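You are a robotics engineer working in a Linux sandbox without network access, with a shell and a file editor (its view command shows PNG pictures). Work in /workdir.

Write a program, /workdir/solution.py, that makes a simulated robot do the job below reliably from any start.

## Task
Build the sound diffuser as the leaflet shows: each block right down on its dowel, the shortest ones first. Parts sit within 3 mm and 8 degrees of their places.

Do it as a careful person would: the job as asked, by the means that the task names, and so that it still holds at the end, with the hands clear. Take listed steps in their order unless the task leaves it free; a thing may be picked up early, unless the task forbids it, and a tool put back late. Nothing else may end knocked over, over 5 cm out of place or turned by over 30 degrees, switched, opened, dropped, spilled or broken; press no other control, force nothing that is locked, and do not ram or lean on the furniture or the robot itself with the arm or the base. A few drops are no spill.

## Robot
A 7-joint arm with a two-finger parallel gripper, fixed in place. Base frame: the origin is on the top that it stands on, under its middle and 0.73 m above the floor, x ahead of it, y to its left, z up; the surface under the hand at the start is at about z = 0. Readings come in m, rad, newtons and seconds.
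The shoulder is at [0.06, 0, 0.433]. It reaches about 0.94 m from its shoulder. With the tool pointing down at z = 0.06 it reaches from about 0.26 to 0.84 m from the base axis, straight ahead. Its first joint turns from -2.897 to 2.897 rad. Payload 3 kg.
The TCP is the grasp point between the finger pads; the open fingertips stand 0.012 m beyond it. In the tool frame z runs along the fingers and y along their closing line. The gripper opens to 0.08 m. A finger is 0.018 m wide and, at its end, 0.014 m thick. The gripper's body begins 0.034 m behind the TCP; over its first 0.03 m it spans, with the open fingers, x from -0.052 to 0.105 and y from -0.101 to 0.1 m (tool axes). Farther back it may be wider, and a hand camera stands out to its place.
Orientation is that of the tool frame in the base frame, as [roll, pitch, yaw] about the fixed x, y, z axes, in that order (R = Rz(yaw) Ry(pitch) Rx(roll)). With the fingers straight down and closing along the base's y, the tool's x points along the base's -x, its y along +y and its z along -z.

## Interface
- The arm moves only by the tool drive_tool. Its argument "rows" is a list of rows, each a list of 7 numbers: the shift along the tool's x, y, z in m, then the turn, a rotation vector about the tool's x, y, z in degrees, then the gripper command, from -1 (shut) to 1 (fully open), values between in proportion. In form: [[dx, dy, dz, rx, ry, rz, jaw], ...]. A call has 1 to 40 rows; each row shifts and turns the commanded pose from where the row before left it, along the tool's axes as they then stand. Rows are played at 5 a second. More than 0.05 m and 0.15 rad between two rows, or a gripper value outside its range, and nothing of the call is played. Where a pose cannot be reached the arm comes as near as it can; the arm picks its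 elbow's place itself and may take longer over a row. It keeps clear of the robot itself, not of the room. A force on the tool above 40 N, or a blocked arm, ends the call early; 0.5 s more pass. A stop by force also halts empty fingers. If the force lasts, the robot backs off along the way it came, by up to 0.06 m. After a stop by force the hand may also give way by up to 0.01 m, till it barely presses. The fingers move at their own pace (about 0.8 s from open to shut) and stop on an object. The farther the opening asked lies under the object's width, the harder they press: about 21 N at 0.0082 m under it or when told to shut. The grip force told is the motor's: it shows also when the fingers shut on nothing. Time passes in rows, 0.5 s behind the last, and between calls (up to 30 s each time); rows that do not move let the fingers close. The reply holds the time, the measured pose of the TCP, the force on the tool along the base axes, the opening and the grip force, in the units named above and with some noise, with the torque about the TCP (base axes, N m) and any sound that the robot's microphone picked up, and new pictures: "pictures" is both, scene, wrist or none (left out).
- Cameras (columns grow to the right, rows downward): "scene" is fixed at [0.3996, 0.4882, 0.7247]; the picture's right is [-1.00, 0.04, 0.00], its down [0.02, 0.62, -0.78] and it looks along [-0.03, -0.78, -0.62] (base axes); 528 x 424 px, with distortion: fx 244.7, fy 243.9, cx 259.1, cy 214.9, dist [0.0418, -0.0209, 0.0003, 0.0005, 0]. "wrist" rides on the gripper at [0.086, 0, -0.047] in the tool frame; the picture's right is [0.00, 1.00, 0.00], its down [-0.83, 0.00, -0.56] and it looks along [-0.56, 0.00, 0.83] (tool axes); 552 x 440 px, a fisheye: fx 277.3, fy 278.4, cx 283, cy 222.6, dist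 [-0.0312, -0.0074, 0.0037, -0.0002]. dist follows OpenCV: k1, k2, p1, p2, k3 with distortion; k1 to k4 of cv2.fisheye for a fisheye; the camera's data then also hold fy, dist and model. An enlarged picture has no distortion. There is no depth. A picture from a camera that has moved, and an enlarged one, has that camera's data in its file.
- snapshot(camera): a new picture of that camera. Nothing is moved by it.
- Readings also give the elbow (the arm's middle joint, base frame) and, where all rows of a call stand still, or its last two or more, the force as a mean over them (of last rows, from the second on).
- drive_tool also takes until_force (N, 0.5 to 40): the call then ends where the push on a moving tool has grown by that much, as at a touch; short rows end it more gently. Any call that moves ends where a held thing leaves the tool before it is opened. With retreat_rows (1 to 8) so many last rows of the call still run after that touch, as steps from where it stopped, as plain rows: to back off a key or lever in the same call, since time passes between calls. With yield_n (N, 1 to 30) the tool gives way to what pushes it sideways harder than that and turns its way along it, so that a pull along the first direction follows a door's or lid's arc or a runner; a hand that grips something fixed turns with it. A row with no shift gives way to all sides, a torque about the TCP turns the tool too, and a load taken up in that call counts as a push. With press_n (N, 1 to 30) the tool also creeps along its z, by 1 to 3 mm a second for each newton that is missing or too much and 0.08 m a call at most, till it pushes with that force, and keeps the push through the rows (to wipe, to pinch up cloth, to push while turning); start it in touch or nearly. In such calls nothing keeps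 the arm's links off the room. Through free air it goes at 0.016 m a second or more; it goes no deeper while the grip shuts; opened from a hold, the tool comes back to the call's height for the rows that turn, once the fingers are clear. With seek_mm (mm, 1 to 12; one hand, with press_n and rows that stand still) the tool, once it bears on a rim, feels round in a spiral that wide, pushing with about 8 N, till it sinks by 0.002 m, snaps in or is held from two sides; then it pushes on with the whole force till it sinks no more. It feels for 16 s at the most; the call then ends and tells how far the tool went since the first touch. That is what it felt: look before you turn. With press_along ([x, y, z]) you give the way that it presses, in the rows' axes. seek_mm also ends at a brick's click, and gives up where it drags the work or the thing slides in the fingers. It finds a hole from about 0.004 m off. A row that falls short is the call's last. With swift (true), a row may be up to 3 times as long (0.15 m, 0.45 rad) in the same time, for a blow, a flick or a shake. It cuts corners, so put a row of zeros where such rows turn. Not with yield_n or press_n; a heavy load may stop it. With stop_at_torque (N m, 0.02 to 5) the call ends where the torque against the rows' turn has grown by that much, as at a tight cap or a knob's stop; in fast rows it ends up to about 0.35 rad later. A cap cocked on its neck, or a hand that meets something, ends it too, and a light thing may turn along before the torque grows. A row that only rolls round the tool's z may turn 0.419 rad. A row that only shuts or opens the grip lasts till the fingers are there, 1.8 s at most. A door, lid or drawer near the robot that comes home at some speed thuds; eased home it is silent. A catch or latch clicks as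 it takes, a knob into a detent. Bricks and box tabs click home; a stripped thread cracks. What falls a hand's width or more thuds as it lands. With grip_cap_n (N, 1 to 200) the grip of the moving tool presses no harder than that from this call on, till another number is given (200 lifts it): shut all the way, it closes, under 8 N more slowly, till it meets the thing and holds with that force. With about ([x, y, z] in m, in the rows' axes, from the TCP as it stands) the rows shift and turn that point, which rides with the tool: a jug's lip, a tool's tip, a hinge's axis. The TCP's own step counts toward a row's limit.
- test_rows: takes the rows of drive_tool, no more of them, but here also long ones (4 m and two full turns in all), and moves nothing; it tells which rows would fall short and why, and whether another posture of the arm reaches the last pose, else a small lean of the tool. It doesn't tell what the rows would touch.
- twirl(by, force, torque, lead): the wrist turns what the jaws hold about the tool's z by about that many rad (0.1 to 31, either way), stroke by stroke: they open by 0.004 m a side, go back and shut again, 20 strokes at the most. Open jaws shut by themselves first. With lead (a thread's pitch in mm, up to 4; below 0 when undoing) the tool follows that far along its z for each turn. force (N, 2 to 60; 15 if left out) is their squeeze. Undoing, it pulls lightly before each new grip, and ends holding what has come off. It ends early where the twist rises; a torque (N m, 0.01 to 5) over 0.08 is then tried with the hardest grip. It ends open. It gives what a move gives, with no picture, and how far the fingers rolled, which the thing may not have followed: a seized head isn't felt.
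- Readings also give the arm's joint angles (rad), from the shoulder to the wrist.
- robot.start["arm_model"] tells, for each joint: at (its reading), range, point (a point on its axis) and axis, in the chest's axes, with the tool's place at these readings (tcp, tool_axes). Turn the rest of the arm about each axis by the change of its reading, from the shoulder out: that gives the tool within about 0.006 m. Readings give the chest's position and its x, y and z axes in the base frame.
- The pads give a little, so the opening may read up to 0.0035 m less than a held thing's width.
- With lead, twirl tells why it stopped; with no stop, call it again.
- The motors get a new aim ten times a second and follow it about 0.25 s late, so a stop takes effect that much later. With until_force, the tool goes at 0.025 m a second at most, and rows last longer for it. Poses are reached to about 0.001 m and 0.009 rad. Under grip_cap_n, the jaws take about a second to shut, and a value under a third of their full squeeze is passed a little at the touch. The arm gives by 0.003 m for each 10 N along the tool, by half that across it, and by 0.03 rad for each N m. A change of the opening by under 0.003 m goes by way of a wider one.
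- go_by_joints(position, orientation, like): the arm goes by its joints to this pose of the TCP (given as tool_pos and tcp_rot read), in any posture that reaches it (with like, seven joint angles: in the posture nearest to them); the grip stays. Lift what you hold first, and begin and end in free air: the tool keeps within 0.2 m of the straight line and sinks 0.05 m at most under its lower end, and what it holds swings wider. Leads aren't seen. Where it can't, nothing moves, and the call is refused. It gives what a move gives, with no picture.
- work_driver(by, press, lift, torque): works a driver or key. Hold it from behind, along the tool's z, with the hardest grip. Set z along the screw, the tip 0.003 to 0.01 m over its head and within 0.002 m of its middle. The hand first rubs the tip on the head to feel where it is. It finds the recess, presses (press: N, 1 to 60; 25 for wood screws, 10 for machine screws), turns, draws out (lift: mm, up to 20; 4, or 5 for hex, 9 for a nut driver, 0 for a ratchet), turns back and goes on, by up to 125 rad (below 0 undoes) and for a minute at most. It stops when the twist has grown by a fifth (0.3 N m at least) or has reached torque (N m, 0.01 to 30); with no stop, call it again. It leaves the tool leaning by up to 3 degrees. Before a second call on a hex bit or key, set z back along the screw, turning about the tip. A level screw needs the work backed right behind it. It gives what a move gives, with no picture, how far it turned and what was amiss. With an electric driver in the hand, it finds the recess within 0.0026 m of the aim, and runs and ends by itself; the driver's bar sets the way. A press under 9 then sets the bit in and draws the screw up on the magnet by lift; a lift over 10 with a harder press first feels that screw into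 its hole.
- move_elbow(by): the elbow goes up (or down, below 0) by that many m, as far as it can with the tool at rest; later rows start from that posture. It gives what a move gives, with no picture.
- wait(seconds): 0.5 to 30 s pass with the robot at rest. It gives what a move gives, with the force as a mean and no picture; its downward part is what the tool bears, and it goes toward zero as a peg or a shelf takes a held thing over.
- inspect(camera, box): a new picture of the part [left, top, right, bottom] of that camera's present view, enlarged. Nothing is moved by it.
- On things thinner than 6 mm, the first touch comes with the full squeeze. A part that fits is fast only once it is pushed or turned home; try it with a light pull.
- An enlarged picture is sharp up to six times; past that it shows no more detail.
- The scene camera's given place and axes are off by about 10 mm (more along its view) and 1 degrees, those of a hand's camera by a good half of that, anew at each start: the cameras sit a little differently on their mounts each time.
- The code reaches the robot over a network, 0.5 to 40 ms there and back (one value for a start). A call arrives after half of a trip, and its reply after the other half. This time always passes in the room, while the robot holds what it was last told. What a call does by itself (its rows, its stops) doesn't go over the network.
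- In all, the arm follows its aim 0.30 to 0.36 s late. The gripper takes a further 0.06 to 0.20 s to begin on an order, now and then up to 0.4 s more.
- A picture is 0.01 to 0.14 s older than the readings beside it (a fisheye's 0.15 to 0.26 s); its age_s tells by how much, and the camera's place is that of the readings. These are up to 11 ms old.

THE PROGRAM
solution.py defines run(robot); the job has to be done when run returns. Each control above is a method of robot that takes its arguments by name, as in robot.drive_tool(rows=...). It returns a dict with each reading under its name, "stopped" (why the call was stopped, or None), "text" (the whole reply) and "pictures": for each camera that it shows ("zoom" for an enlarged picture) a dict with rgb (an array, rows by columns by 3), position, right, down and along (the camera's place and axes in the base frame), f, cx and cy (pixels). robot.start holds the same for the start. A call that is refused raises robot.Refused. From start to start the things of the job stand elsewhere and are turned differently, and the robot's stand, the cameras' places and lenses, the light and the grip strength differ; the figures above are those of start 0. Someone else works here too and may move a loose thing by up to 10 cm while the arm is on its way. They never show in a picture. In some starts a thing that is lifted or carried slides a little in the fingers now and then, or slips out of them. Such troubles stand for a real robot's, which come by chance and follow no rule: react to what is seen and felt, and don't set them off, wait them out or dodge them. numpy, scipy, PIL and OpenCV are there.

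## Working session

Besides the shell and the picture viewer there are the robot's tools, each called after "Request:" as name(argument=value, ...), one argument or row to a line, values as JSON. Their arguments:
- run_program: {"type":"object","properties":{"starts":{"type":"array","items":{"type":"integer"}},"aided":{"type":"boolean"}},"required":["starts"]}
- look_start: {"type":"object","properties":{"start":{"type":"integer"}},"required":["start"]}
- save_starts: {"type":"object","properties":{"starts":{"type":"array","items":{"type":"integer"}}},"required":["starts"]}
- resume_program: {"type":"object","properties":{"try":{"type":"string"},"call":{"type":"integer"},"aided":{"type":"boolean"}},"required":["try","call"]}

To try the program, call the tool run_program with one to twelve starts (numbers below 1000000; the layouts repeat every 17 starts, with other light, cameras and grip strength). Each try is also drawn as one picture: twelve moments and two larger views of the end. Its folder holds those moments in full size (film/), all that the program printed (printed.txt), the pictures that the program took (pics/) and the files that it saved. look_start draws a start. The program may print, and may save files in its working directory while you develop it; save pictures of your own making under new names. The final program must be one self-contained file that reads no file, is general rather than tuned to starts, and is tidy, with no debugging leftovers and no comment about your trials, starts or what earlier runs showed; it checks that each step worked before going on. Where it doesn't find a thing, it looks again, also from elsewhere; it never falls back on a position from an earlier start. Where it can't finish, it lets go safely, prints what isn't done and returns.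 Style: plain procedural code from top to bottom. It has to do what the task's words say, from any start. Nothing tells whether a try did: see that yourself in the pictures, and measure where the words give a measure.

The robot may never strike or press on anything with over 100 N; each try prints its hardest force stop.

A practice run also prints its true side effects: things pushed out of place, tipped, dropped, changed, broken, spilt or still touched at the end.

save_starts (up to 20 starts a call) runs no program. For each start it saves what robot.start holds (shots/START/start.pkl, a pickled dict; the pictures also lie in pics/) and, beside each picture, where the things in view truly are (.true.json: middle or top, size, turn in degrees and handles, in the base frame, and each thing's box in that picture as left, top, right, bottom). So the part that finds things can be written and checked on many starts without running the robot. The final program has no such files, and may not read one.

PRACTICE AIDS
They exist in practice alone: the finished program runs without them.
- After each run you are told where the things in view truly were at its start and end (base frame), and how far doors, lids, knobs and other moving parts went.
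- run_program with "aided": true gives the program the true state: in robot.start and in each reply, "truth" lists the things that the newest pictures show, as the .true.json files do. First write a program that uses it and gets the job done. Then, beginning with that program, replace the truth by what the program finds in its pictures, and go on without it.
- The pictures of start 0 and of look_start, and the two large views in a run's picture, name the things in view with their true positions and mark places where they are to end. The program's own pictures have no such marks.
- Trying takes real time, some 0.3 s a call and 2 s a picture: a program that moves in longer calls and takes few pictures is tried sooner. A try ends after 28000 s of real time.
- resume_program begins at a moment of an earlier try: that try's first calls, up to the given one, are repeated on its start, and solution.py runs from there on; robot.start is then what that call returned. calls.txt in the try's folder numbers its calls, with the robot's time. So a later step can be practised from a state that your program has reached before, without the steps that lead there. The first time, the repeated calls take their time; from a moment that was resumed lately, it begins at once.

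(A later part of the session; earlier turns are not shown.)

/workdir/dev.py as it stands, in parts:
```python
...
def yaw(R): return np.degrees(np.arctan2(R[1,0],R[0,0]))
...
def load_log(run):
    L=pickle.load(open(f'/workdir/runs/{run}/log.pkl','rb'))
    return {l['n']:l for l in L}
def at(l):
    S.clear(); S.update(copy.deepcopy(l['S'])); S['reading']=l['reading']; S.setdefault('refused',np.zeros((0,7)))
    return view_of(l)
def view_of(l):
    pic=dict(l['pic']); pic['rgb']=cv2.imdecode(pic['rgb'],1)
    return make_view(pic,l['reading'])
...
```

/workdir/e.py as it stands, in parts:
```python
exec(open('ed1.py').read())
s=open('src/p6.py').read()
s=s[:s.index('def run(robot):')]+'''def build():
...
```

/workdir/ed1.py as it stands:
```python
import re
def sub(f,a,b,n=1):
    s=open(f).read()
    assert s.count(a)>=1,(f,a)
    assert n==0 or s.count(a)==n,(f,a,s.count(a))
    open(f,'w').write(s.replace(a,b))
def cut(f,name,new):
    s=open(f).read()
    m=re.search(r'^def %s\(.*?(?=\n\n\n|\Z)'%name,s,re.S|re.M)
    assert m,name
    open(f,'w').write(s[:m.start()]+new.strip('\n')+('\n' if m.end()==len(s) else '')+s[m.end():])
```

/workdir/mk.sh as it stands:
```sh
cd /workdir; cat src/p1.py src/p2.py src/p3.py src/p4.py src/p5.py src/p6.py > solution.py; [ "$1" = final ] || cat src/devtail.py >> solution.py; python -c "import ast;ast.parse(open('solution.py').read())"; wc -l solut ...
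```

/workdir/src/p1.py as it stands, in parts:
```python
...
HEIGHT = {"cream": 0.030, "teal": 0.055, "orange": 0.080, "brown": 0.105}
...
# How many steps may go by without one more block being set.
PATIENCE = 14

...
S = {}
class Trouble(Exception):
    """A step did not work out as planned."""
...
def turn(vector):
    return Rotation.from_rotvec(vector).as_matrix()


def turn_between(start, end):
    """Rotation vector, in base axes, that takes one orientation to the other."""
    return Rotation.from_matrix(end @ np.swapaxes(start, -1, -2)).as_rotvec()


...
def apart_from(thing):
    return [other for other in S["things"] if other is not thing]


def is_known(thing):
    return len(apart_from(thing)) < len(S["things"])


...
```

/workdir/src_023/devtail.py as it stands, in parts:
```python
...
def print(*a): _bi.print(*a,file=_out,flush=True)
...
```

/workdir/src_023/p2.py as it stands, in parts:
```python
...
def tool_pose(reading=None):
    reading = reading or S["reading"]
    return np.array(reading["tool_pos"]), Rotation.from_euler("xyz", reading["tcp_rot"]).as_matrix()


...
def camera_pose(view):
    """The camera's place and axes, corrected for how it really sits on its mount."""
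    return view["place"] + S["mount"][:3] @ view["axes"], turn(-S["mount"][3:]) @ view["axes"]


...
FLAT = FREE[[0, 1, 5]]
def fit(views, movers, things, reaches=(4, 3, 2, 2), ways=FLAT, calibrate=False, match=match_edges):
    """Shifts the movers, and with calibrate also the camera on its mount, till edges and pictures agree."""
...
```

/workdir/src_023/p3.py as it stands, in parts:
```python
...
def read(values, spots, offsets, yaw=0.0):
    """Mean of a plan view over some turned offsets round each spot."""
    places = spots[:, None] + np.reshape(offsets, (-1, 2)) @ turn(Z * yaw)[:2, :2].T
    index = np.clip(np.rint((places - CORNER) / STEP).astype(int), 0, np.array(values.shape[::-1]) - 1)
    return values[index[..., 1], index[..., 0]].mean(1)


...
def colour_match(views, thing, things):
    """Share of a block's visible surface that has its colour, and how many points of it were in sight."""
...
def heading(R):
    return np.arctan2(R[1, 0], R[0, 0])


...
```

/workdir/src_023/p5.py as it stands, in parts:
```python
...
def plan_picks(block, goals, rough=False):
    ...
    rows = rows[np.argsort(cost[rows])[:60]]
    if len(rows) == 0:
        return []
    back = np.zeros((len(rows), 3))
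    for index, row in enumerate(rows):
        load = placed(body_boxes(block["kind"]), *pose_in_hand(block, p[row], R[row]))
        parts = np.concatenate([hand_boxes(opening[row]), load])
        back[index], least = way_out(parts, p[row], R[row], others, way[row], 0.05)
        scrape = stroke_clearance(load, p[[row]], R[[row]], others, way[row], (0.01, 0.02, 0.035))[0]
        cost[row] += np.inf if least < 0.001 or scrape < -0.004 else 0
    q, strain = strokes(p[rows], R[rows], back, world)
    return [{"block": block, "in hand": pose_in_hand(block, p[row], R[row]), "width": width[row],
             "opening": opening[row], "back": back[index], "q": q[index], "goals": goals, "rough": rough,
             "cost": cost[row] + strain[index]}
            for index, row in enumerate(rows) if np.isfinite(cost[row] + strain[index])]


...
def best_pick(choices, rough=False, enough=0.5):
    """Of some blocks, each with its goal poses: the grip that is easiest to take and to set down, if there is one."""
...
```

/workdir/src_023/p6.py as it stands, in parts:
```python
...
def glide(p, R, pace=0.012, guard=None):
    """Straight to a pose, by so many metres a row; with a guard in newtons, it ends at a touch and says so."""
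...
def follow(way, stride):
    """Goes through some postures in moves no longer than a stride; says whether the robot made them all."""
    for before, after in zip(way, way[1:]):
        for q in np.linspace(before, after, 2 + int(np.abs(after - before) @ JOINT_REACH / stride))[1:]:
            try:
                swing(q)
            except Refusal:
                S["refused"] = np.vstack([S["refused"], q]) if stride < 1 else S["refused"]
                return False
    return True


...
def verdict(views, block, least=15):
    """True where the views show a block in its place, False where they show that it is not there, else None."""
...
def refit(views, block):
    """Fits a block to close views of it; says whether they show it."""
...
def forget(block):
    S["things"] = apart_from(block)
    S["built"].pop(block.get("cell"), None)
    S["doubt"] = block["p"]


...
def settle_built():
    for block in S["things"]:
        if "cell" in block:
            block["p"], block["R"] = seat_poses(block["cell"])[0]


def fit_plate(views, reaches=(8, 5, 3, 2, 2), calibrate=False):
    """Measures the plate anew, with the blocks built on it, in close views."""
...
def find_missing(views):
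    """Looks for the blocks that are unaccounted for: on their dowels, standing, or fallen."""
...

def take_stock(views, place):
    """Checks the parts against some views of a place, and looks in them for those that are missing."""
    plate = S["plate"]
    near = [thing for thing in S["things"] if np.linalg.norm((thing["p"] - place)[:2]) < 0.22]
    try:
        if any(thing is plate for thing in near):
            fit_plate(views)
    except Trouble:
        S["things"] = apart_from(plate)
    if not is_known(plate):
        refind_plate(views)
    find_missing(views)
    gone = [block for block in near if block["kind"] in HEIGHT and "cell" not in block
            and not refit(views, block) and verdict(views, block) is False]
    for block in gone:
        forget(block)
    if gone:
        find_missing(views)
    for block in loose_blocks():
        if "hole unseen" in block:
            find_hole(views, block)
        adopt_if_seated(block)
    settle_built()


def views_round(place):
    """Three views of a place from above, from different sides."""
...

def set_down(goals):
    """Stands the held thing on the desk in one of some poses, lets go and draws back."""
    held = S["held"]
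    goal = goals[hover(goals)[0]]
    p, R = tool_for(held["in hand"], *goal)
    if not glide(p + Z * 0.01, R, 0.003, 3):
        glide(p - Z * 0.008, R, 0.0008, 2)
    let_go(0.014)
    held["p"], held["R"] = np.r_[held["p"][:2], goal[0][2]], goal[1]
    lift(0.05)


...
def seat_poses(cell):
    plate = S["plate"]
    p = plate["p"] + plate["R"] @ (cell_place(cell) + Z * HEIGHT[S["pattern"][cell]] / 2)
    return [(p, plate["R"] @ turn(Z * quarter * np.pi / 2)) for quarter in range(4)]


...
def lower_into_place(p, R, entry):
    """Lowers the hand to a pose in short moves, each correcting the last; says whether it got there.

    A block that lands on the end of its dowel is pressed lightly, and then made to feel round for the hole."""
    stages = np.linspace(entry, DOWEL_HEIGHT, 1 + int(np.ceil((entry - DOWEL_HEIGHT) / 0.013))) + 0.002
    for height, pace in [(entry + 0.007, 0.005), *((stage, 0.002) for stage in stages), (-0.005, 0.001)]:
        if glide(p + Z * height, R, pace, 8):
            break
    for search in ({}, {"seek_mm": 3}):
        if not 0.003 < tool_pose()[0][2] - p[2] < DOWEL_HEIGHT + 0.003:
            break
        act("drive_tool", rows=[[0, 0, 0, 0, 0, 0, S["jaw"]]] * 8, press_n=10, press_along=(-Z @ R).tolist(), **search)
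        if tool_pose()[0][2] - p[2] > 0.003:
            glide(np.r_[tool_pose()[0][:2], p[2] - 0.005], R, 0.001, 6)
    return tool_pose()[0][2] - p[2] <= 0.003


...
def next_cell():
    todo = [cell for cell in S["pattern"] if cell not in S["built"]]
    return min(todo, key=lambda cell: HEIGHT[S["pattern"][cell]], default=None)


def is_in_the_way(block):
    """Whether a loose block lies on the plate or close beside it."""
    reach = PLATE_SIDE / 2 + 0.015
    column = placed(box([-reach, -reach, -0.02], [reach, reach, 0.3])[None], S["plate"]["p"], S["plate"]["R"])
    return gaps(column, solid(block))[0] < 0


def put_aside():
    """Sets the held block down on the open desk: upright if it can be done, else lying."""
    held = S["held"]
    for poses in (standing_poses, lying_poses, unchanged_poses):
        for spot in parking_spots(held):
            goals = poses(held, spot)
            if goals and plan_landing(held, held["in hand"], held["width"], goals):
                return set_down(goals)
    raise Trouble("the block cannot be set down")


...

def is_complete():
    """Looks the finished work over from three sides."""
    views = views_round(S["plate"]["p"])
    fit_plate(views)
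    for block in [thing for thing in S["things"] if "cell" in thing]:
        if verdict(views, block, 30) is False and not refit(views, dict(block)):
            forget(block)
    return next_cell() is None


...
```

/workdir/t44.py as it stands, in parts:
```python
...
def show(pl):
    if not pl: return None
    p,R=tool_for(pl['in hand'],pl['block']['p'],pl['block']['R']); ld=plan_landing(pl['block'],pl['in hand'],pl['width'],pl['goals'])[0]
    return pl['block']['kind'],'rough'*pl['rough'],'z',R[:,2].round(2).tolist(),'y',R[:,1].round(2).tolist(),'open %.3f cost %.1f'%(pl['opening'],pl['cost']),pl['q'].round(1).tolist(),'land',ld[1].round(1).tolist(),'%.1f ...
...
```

```bash
cd /workdir && cat > t52.py <<'E'
PARTS=['p1','p2','p3','p4','p5','p6']
exec(open('dev.py').read())
import glob,re
rows=[]
for run in sorted(glob.glob('runs/02[124]_start*')):
    L=load_log(run[5:]); ns=sorted(L)
    stock=[int(x) for x in re.findall(r'#(\d+) t=\d+ STOCK',open(run+'/dev.txt').read())]+[ns[-1]]
    for n in stock:
        k=[m for m in ns if m<=n][-3:]
        at(L[k[-1]]); views=[view_of(L[m]) for m in k]
        if not S['built'] or np.linalg.norm((np.mean([camera_pose(v)[0] for v in views],0)-S['plate']['p'])[:2])>0.22: continue
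        tr=[t for m in k for t in L[m]['truth']]
        out=[]
        for b in [t for t in S['things'] if 'cell' in t]:
            t=dict(b); ok=refit(views,t)
            c=[x for x in tr if b['kind'] in x['name'] and np.linalg.norm(np.array(x['centre'])-b['p'])<0.006]
            true=(c[0]['yaw']-yaw(b['R'])+45)%90-45 if c else np.nan
            a=np.degrees(turn_between(b['R'],t['R'])[2])
            t2=dict(b); fit(views,[t2],apart_from(b),(3,2),FLAT*0.1)
            rows.append((ok,a,true,np.linalg.norm(t['p']-b['p'])*1000,t2['agrees'],t2['seen']))
            if not ok or abs(a)>2 or abs(true)>2: out.append('%s%s ok%d a%.1f true%.1f ag%.2f/%d'%(b['kind'][0],b['cell'],ok,a,true,t2['agrees'],t2['seen']))
        print(run[5:],n,len(S['built']),out)
r=np.array(rows,float); ok=r[:,0]>0
print(len(r),ok.mean(),np.nanpercentile(np.abs(r[ok,1]),[50,90,99,100]),np.nanpercentile(np.abs(r[:,2]),[50,90,99,100]),np.percentile(r[ok,3],[50,99,100]),np.percentile(r[:,4],[0,1,10,50]))
E
time python t52.py | cut -c1-250
```

```text
021_start0 535 15 ['b(3, 1) ok0 a0.0 true-0.8 ag0.76/170', 'b(1, 2) ok0 a0.0 true-0.8 ag0.65/113', 'b(2, 3) ok0 a0.0 true0.2 ag0.65/105', 'b(0, 0) ok0 a0.0 true0.2 ag0.58/101', 'o(1, 1) ok0 a0.0 true-0.8 ag0.83/92', 'o(2, 0) ok0 a0.0 true0.2 ag0.75/1
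021_start1 540 15 ['b(3, 1) ok0 a0.0 true0.6 ag0.78/168', 'b(2, 3) ok0 a0.0 true0.6 ag0.70/120', 'b(1, 2) ok0 a0.0 true0.6 ag0.62/113', 'b(0, 0) ok0 a0.0 true-0.4 ag0.57/121', 'o(3, 3) ok0 a0.0 true-0.4 ag0.70/92', 'o(1, 1) ok0 a0.0 true0.6 ag0.80/84
021_start10 533 15 ['b(3, 1) ok0 a0.0 true-0.7 ag0.60/142', 'b(0, 0) ok0 a0.0 true0.3 ag0.75/156', 'b(1, 2) ok0 a0.0 true0.3 ag0.64/110', 'b(2, 3) ok0 a0.0 true0.3 ag0.60/126', 'o(1, 1) ok0 a0.0 true0.3 ag0.82/88', 'o(2, 0) ok0 a0.0 true0.3 ag0.78/11
021_start5 122 1 ['c(0, 3) ok0 a0.0 true-0.6 ag0.92/60']
021_start5 429 10 ['o(1, 1) ok0 a0.0 true0.3 ag0.99/68', 'o(0, 2) ok0 a0.0 true0.3 ag0.98/44', 'o(2, 0) ok0 a0.0 true0.3 ag0.95/80', 't(3, 0) ok0 a0.0 true0.3 ag0.92/121', 't(1, 3) ok0 a0.0 true-0.7 ag0.72/96', 't(0, 1) ok0 a0.0 true-0.7 ag0.83/6', '
021_start5 611 15 ['b(3, 1) ok0 a0.0 true-0.5 ag0.71/144', 'b(2, 3) ok0 a0.0 true0.5 ag0.64/87', 'b(1, 2) ok0 a0.0 true0.5 ag0.76/112', 'b(0, 0) ok0 a0.0 true0.5 ag0.88/148', 'o(1, 1) ok0 a0.0 true0.5 ag0.97/89', 'o(0, 2) ok0 a0.0 true0.5 ag0.80/78',
021_start6 528 15 ['b(3, 1) ok0 a0.0 true0.4 ag0.75/141', 'b(2, 3) ok0 a0.0 true-0.6 ag0.75/115', 'b(1, 2) ok0 a0.0 true0.4 ag0.60/114', 'b(0, 0) ok0 a0.0 true-0.6 ag0.75/59', 'o(1, 1) ok0 a0.0 true0.4 ag0.72/88', 'o(2, 0) ok0 a0.0 true0.4 ag0.77/108
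021_start7 610 15 ['b(3, 1) ok0 a0.0 true0.3 ag0.79/131', 'b(2, 3) ok0 a0.0 true0.3 ag0.67/132', 'b(1, 2) ok0 a0.0 true0.3 ag0.60/114', 'b(0, 0) ok0 a0.0 true0.3 ag0.59/95', 'o(2, 0) ok0 a0.0 true-0.7 ag0.75/109', 'o(0, 2) ok0 a0.0 true0.3 ag0.70/83'
021_start8 129 1 ['c(0, 3) ok0 a0.0 true-0.6 ag0.90/78']
021_start8 204 4 ['t(0, 1) ok0 a0.0 true-0.6 ag0.86/86', 'c(0, 3) ok0 a0.0 true-0.6 ag0.89/61', 'c(2, 1) ok0 a0.0 true-0.6 ag0.94/93', 'c(1, 0) ok0 a0.0 true0.4 ag0.94/88']
021_start8 580 15 ['b(2, 3) ok0 a0.0 true0.4 ag0.66/93', 'b(1, 2) ok0 a0.0 true-0.6 ag0.75/113', 'b(0, 0) ok0 a0.0 true-0.6 ag0.79/155', 'o(1, 1) ok0 a0.0 true0.4 ag0.94/80', 'o(2, 0) ok0 a0.0 true-0.6 ag0.89/95', 'o(0, 2) ok0 a0.0 true-0.6 ag0.85/89
021_start9 540 15 ['b(3, 1) ok0 a0.0 true-0.4 ag0.68/171', 'b(0, 0) ok0 a0.0 true-0.4 ag0.68/90', 'b(2, 3) ok0 a0.0 true-0.4 ag0.69/130', 'b(1, 2) ok0 a0.0 true-0.4 ag0.63/122', 'o(1, 1) ok0 a0.0 true-1.4 ag0.82/91', 'o(2, 0) ok0 a0.0 true-0.4 ag0.79
022_start11 591 15 ['b(3, 1) ok0 a0.0 true0.4 ag0.71/143', 'b(2, 3) ok0 a0.0 true0.4 ag0.76/111', 'b(1, 2) ok0 a0.0 true0.4 ag0.73/112', 'b(0, 0) ok0 a0.0 true0.4 ag0.86/153', 'o(2, 0) ok0 a0.0 true-0.6 ag0.87/120', 'o(1, 1) ok0 a0.0 true0.4 ag0.91/9
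022_start12 598 15 ['b(3, 1) ok0 a0.0 true0.3 ag0.68/140', 'b(2, 3) ok0 a0.0 true0.3 ag0.69/137', 'b(0, 0) ok0 a0.0 true0.3 ag0.87/140', 'o(2, 0) ok0 a0.0 true0.3 ag0.78/105', 'o(1, 1) ok0 a0.0 true0.3 ag0.90/94', 'o(3, 3) ok0 a0.0 true0.3 ag0.74/102
022_start14 586 15 ['b(2, 3) ok0 a0.0 true-0.1 ag0.73/106', 'b(3, 1) ok0 a0.0 true0.9 ag0.75/170', 'b(0, 0) ok0 a0.0 true0.9 ag0.73/134', 'b(1, 2) ok0 a0.0 true-0.1 ag0.56/96', 'o(1, 1) ok0 a0.0 true0.9 ag0.85/84', 'o(2, 0) ok0 a0.0 true-0.1 ag0.86/1
022_start16 570 15 ['b(3, 1) ok0 a0.0 true0.4 ag0.75/162', 'b(1, 2) ok0 a0.0 true0.4 ag0.67/117', 'b(2, 3) ok0 a0.0 true0.4 ag0.64/138', 'b(0, 0) ok0 a0.0 true0.4 ag0.59/88', 'o(2, 0) ok0 a0.0 true0.4 ag0.67/110', 'o(0, 2) ok0 a0.0 true-0.6 ag0.92/82
022_start19 569 15 ['b(3, 1) ok0 a0.0 true0.5 ag0.71/118', 'b(2, 3) ok0 a0.0 true0.5 ag0.75/115', 'b(1, 2) ok0 a0.0 true0.5 ag0.58/121', 'b(0, 0) ok0 a0.0 true0.5 ag0.63/89', 'o(1, 1) ok0 a0.0 true0.5 ag0.87/72', 'o(2, 0) ok0 a0.0 true0.5 ag0.72/103'
022_start20 602 15 ['b(3, 1) ok0 a0.0 true0.3 ag0.79/158', 'b(2, 3) ok0 a0.0 true0.3 ag0.68/135', 'b(1, 2) ok0 a0.0 true-0.7 ag0.58/120', 'b(0, 0) ok0 a0.0 true0.3 ag0.72/92', 'o(1, 1) ok0 a0.0 true0.3 ag0.85/90', 'o(2, 0) ok0 a0.0 true-0.7 ag0.75/10
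022_start21 578 15 ['b(3, 1) ok0 a0.0 true-0.0 ag0.73/143', 'b(0, 0) ok0 a0.0 true-0.0 ag0.90/157', 'b(1, 2) ok0 a0.0 true-0.0 ag0.78/105', 'b(2, 3) ok0 a0.0 true-0.0 ag0.70/100', 'o(1, 1) ok0 a0.0 true-0.0 ag0.95/81', 'o(2, 0) ok0 a0.0 true-0.0 ag0.
022_start24 594 15 ['b(3, 1) ok0 a0.0 true-0.4 ag0.80/169', 'b(2, 3) ok0 a0.0 true-0.4 ag0.69/100', 'b(1, 2) ok0 a0.0 true-0.4 ag0.72/99', 'b(0, 0) ok0 a0.0 true0.6 ag0.94/166', 'o(2, 0) ok0 a0.0 true-0.4 ag0.91/121', 'o(3, 3) ok0 a0.0 true-0.4 ag0.6
022_start25 578 15 ['b(3, 1) ok0 a0.0 true0.4 ag0.62/127', 'b(2, 3) ok0 a0.0 true0.4 ag0.56/123', 'b(0, 0) ok0 a0.0 true0.4 ag0.67/135', 'b(1, 2) ok0 a0.0 true0.4 ag0.46/112', 'o(1, 1) ok0 a0.0 true0.4 ag0.76/87', 'o(2, 0) ok0 a0.0 true0.4 ag0.62/117
022_start30 577 15 ['b(3, 1) ok0 a0.0 true0.8 ag0.62/150', 'b(2, 3) ok0 a0.0 true-0.2 ag0.76/111', 'b(1, 2) ok0 a0.0 true-0.2 ag0.75/113', 'b(0, 0) ok0 a0.0 true-0.2 ag0.84/154', 'o(1, 1) ok0 a0.0 true-0.2 ag0.87/98', 'o(2, 0) ok0 a0.0 true-0.2 ag0.8
024_start102 645 15 ['b(2, 3) ok0 a0.0 true-0.7 ag0.51/86', 'b(1, 2) ok0 a0.0 true-0.7 ag0.53/121', 'b(0, 0) ok0 a0.0 true0.3 ag0.52/145', 'o(1, 1) ok0 a0.0 true-0.7 ag0.65/85', 'o(2, 0) ok0 a0.0 true0.3 ag0.62/109', 'o(0, 2) ok0 a0.0 true-0.7 ag0.80
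024_start106 572 15 ['b(2, 3) ok0 a0.0 true0.2 ag0.66/98', 'b(1, 2) ok0 a0.0 true0.2 ag0.79/106', 'b(3, 1) ok0 a0.0 true0.2 ag0.85/170', 'b(0, 0) ok0 a0.0 true0.2 ag0.82/137', 'o(3, 3) ok0 a0.0 true0.2 ag0.85/61', 'o(2, 0) ok0 a0.0 true0.2 ag0.92/125
numpy/lib/_nanfunctions_impl.py:1616: RuntimeWarning: Mean of empty slice
  return np.nanmean(a, axis, out=out, keepdims=keepdims)
Traceback (most recent call last):
  File "/workdir/t52.py", line 24, in <module>
    print(len(r),ok.mean(),np.nanpercentile(np.abs(r[ok,1]),[50,90,99,100]),np.nanpercentile(np.abs(r[:,2]),[50,90,99,100]),np.percentile(r[ok,3],[50,99,100]),np.percentile(r[:,4],[0,1,10,50]))
                                                                                                                            ~~~~~~~~~~~~~^^^^^^^^^^^^^^^^^^^^^
IndexError: index -1 is out of bounds for axis 0 with size 0

real	0m17.038s
user	0m14.172s
sys	0m3.022s
```

```bash
cd /workdir && python - <<'E'
exec(open('ed1.py').read())
sub('t52.py',"t=dict(b); ok=refit(views,t)","b0=dict(b); ok=refit(views,b); t=dict(b); b.update(b0)")
sub('t52.py',"print(run[5:],n,len(S['built']),out)","out and print(run[5:],n,len(S['built']),out[:3])")
E
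time python t52.py | cut -c1-200
```

```text
021_start0 535 15 ['t(1, 3) ok0 a0.0 true-0.8 ag0.32/34', 'c(2, 1) ok0 a0.0 true0.2 ag0.76/20']
021_start1 540 15 ['t(1, 3) ok0 a0.0 true-0.4 ag0.34/24', 'c(0, 3) ok0 a0.0 true0.6 ag0.43/30', 'c(2, 1) ok0 a0.0 true0.6 ag0.78/16']
021_start10 533 15 ['t(0, 1) ok0 a0.0 true0.3 ag0.51/53', 'c(1, 0) ok0 a0.0 true-0.7 ag0.71/15', 'c(2, 1) ok0 a0.0 true0.3 ag0.84/26']
021_start5 429 10 ['t(0, 1) ok0 a0.0 true-0.7 ag0.83/6', 'c(1, 0) ok0 a0.0 true0.3 ag0.00/0']
021_start5 611 15 ['c(2, 1) ok0 a0.0 true-0.5 ag0.88/24']
021_start6 528 15 ['c(2, 1) ok0 a0.0 true0.4 ag0.96/23', 'c(1, 0) ok0 a0.0 true-0.6 ag0.62/20']
021_start7 610 15 ['t(0, 1) ok0 a0.0 true0.3 ag0.54/36', 'c(2, 1) ok0 a0.0 true0.3 ag0.75/22']
021_start8 580 15 ['c(2, 1) ok0 a0.0 true-0.6 ag0.84/23', 'c(1, 0) ok0 a0.0 true0.4 ag0.67/14']
021_start9 540 15 ['c(1, 0) ok0 a0.0 true-0.4 ag0.80/20', 'c(0, 3) ok0 a0.0 true0.6 ag0.53/36', 'c(2, 1) ok0 a0.0 true-0.4 ag0.86/22']
022_start11 591 15 ['c(2, 1) ok0 a0.0 true0.4 ag0.81/25']
022_start12 598 15 ['c(2, 1) ok0 a0.0 true0.3 ag0.82/28']
022_start14 586 15 ['c(2, 1) ok0 a0.0 true-0.1 ag0.82/24', 'c(1, 0) ok0 a0.0 true0.9 ag0.84/23']
022_start16 570 15 ['c(2, 1) ok0 a0.0 true-0.6 ag0.92/22', 'c(1, 0) ok0 a0.0 true-0.6 ag0.82/20']
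022_start19 569 15 ['c(2, 1) ok0 a0.0 true1.5 ag0.81/29']
022_start20 602 15 ['t(1, 3) ok0 a0.0 true-0.7 ag0.42/57', 'c(1, 0) ok0 a0.0 true0.3 ag0.79/16', 'c(2, 1) ok0 a0.0 true0.3 ag0.81/22']
022_start21 578 15 ['c(2, 1) ok0 a0.0 true-0.0 ag0.83/27', 'c(1, 0) ok0 a0.0 true1.0 ag0.80/17']
022_start24 594 15 ['c(1, 0) ok0 a0.0 true-0.4 ag0.83/26', 'c(2, 1) ok0 a0.0 true0.6 ag0.58/17']
022_start25 578 15 ['b(1, 2) ok0 a0.0 true0.4 ag0.46/112', 'c(2, 1) ok0 a0.0 true0.4 ag0.69/26', 'c(0, 3) ok1 a-2.2 true0.4 ag0.54/36']
022_start30 577 15 ['c(2, 1) ok0 a0.0 true0.8 ag0.95/23']
024_start102 645 15 ['c(1, 0) ok0 a0.0 true0.3 ag0.66/8', 'c(2, 1) ok0 a0.0 true0.3 ag0.59/26']
024_start106 572 15 ['c(2, 1) ok0 a0.0 true-0.8 ag0.94/14']
316 0.870253164556962 [0.34 0.88 1.54 2.22] [0.39 0.74 0.97 1.45] [0.64 2.39 3.07] [0.   0.42 0.58 0.75]
real	0m19.698s
user	0m19.446s
sys	0m0.455s
```

```bash
cd /workdir && python - <<'E'
exec(open('ed1.py').read())
f='src/p6.py'
cut(f,'slide','''
def shun(q):
    S["refused"] = np.vstack([S["refused"], q])


def check_arrival(p):
    """After a move that touched nothing: gives up the posture if the arm fell short in it."""
    if np.linalg.norm(tool_pose()[0] - p) > 0.004:
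        shun(S["reading"]["joint angles"])
        raise Trouble("the arm fell short of its aim")


def slide(p, R, pace=0.005, guard=5):
    """A guarded straight move that is not meant to touch anything."""
    if glide(p, R, pace, guard):
        S["doubt"] = p
        raise Trouble("the hand met something on its way")
    check_arrival(p)
''')
sub(f,'''                S["refused"] = np.vstack([S["refused"], q]) if stride < 1 else S["refused"]
''','''                if stride < 1:
                    shun(q)
''')
sub(f,'''        if glide(p + Z * height, R, pace, 8):
            break
    for search''','''        if glide(p + Z * height, R, pace, 8):
            break
        if height > 0:
            check_arrival(p + Z * height)
    for search''')
sub(f,'''    if not glide(p + Z * 0.01, R, 0.003, 3):
        glide(p - Z * 0.008, R, 0.0008, 2)
''','''    if not (glide(p + Z * 0.01, R, 0.003, 3) or glide(p - Z * 0.008, R, 0.0008, 2)) and tool_pose()[0][2] > p[2]:
        check_arrival(p)
''')
sub(f,'''def take_stock(views, place):''','''def check_built(views):
    """Counts a built block as loose again if the views show it turned on its dowel, and as lost if it is gone."""
    for block in [thing for thing in S["things"] if "cell" in thing]:
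        p, R, seen = block["p"], block["R"], verdict(views, block, 30)
        for spin in [0] if seen else [0, 0.4, -0.4, 0.8]:
            block["R"] = turn(Z * spin) @ R
            if refit(views, block):
                break
            block["R"] = R
        else:
            if seen is False and colour_match(views, block, S["things"])[0] < 0.6:
                forget(block)
        if "cell" in block and is_known(block) and block["seen"] > 50 and skew(block["R"], R) > 0.1:
            del S["built"][block.pop("cell")]
    settle_built()


def take_stock(views, place):''')
E
grep -n "def adopt_if_seated" -A9 src/p6.py
```

```text
288:def adopt_if_seated(block):
289-    """Counts a block as built if it sits on a free dowel of its colour."""
290-    for cell, kind in S["pattern"].items():
291-        if kind == block["kind"] and cell not in S["built"]:
292-            for p, R in seat_poses(cell):
293-                if np.linalg.norm(p - block["p"]) < 0.0025 and np.linalg.norm(turn_between(R, block["R"])) < 0.09:
294-                    block["cell"], S["built"][cell] = cell, kind
295-
296-
297-def find_missing(views):
```

```bash
cd /workdir && python - <<'E'
exec(open('ed1.py').read())
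f='src/p6.py'
cut(f,'check_built','''
def turn_on_dowel(views, block):
    """How far a built block is turned out of square, or None if the views do not show it."""
    R = block["R"]
    for spin in (0, 0.4, -0.4, 0.8):
        block["R"] = turn(Z * spin) @ R
        if refit(views, block):
            return abs((heading(block["R"]) - heading(R) + np.pi / 4) % (np.pi / 2) - np.pi / 4)
    block["R"] = R
    return None


def check_built(views):
    """Counts a built block as loose again if it is turned on its dowel, and as lost if it is gone."""
    for block in [thing for thing in S["things"] if "cell" in thing]:
        angle = turn_on_dowel(views, block)
        if angle is None:
            if verdict(views, block, 30) is False and colour_match(views, block, S["things"])[0] < 0.6:
                forget(block)
        elif angle > 0.1 and block["seen"] > 50:
            del S["built"][block.pop("cell")]
        settle_built()
''')
sub(f,'''    find_missing(views)
    gone = [block for block in near if block["kind"] in HEIGHT and "cell" not in block
            and not refit(views, block) and verdict(views, block) is False]
    for block in gone:
        forget(block)
    if gone:
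        find_missing(views)
''','''    find_missing(views)
    count = len(S["things"])
    for block in near:
        if block["kind"] in HEIGHT and "cell" not in block:
            if not refit(views, block) and verdict(views, block) is False:
                forget(block)
    if is_known(plate) and np.linalg.norm((plate["p"] - place)[:2]) < 0.22:
        check_built(views)
    if len(S["things"]) < count:
        find_missing(views)
''')
cut(f,'is_complete','''
def is_complete():
    """Looks the finished work over from three sides."""
    views = views_round(S["plate"]["p"])
    fit_plate(views)
    check_built(views)
    return next_cell() is None
''')
sub(f,'''    """Sets the held block down on the open desk: upright if it can be done, else lying."""''','''    """Sets the held block down on the open desk, upright if it can be done, so that the work can be looked over."""''')
sub(f,'''                return set_down(goals)
    raise Trouble("the block cannot be set down")''','''                set_down(goals)
                S["doubt"] = S["plate"]["p"] if S["doubt"] is None else S["doubt"]
                return
    raise Trouble("the block cannot be set down")''')
sub('src/p5.py','(0.01, 0.02, 0.035))[0]','(0.012, 0.02, 0.035))[0]')
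sub('src/p1.py','PATIENCE = 14','PATIENCE = 20')
E
cat > t53.py <<'E'
exec(open('t44.py').read().split("if __name__")[0])
import glob,re
false=0;tot=0;det=[];t0=time.time()
for run in sorted(glob.glob('runs/02[124]_start*')):
    L=load_log(run[5:]); ns=sorted(L)
    stock=[int(x) for x in re.findall(r'#(\d+) t=\d+ STOCK',open(run+'/dev.txt').read())]+[ns[-1]]
    for n in stock:
        k=[m for m in ns if m<=n][-3:]
        at(L[k[-1]]); views=[view_of(L[m]) for m in k]
        if not S['built'] or np.linalg.norm((np.mean([camera_pose(v)[0] for v in views],0)-S['plate']['p'])[:2])>0.22: continue
        nb=len(S['built']); check_built(views); tot+=nb; false+=nb-len(S['built'])
        if nb<6:
            for b in [t for t in S['things'] if 'cell' in t]:
                for a in (7,-12,20,-30,44):
                    b['R']=turn(Z*np.radians(a))@b['R']; r=turn_on_dowel(views,b); det.append((a,r and round(np.degrees(r),1),b['seen'])); settle_built()
print(false,tot,time.time()-t0,det)
# can a turned block be taken off its dowel and put back?
L=load_log('024_start106'); ns=sorted(L)
for nb in (3,6,10,14):
    n=[n for n in ns if len(L[n]['S']['built'])==nb and not L[n]['S']['held']][0]; at(L[n]); S['doubt']=None
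    b=[t for t in S['things'] if 'cell' in t and t['cell']==list(S['built'])[-1]][0]; c=b.pop('cell'); del S['built'][c]; b['R']=turn(Z*(0.3 if nb<7 else 0.11))@b['R']
    print(nb,c,is_in_the_way(b),show(best_pick([(b,seat_poses(next_cell()))])))
E
python t53.py | cut -c1-900
```

```text
0 316 19.878679037094116 [(7, np.float64(7.3), 60), (-12, np.float64(11.7), 60), (20, np.float64(20.3), 60), (-30, np.float64(29.7), 60), (44, np.float64(44.3), 60), (7, np.float64(7.6), 78), (-12, np.float64(11.4), 78), (20, np.float64(20.6), 78), (-30, np.float64(29.4), 78), (44, np.float64(44.6), 78), (7, np.float64(7.0), 86), (-12, np.float64(12.0), 86), (20, np.float64(20.0), 86), (-30, np.float64(30.4), 86), (44, np.float64(44.0), 86), (7, np.float64(6.4), 61), (-12, np.float64(12.6), 61), (20, np.float64(19.4), 61), (-30, np.float64(30.6), 61), (44, np.float64(43.4), 61), (7, np.float64(7.2), 93), (-12, np.float64(11.8), 93), (20, np.float64(20.2), 93), (-30, np.float64(29.8), 93), (44, np.float64(44.2), 93), (7, np.float64(6.3), 88), (-12, np.float64(12.7), 88), (20, np.float64(19.3), 88), (-30, np.float64(30.5), 89), (44, np.float64(43.3), 88)]
3 (2, 1) True ('cream', '', 'z', [0.0, 0.0, -1.0], 'y', [-0.96, -0.29, 0.0], 'open 0.066 cost 4.4', [0.8, 0.4, -0.0, 2.8, -0.0, -0.1, -1.0], 'land', [0.8, 0.4, -0.0, 2.8, -0.0, -0.1, -0.7], '1.0')
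6 (2, 2) True ('teal', '', 'z', [0.0, 0.0, -1.0], 'y', [0.47, 0.88, 0.0], 'open 0.058 cost 0.7', [0.7, 0.2, -0.0, 2.9, 0.0, 0.1, 1.2], 'land', [0.7, 0.2, -0.0, 2.9, 0.0, 0.1, -1.6], '0.9')
10 (2, 0) True None
14 (2, 3) True None
```

```bash
cd /workdir && echo '{"cap":3500,"setbacks":20,"aim":0.0}' > cfg.json && sh mk.sh && awk 'length>120' src/p[1-6].py
```

```text
2094 solution.py
```

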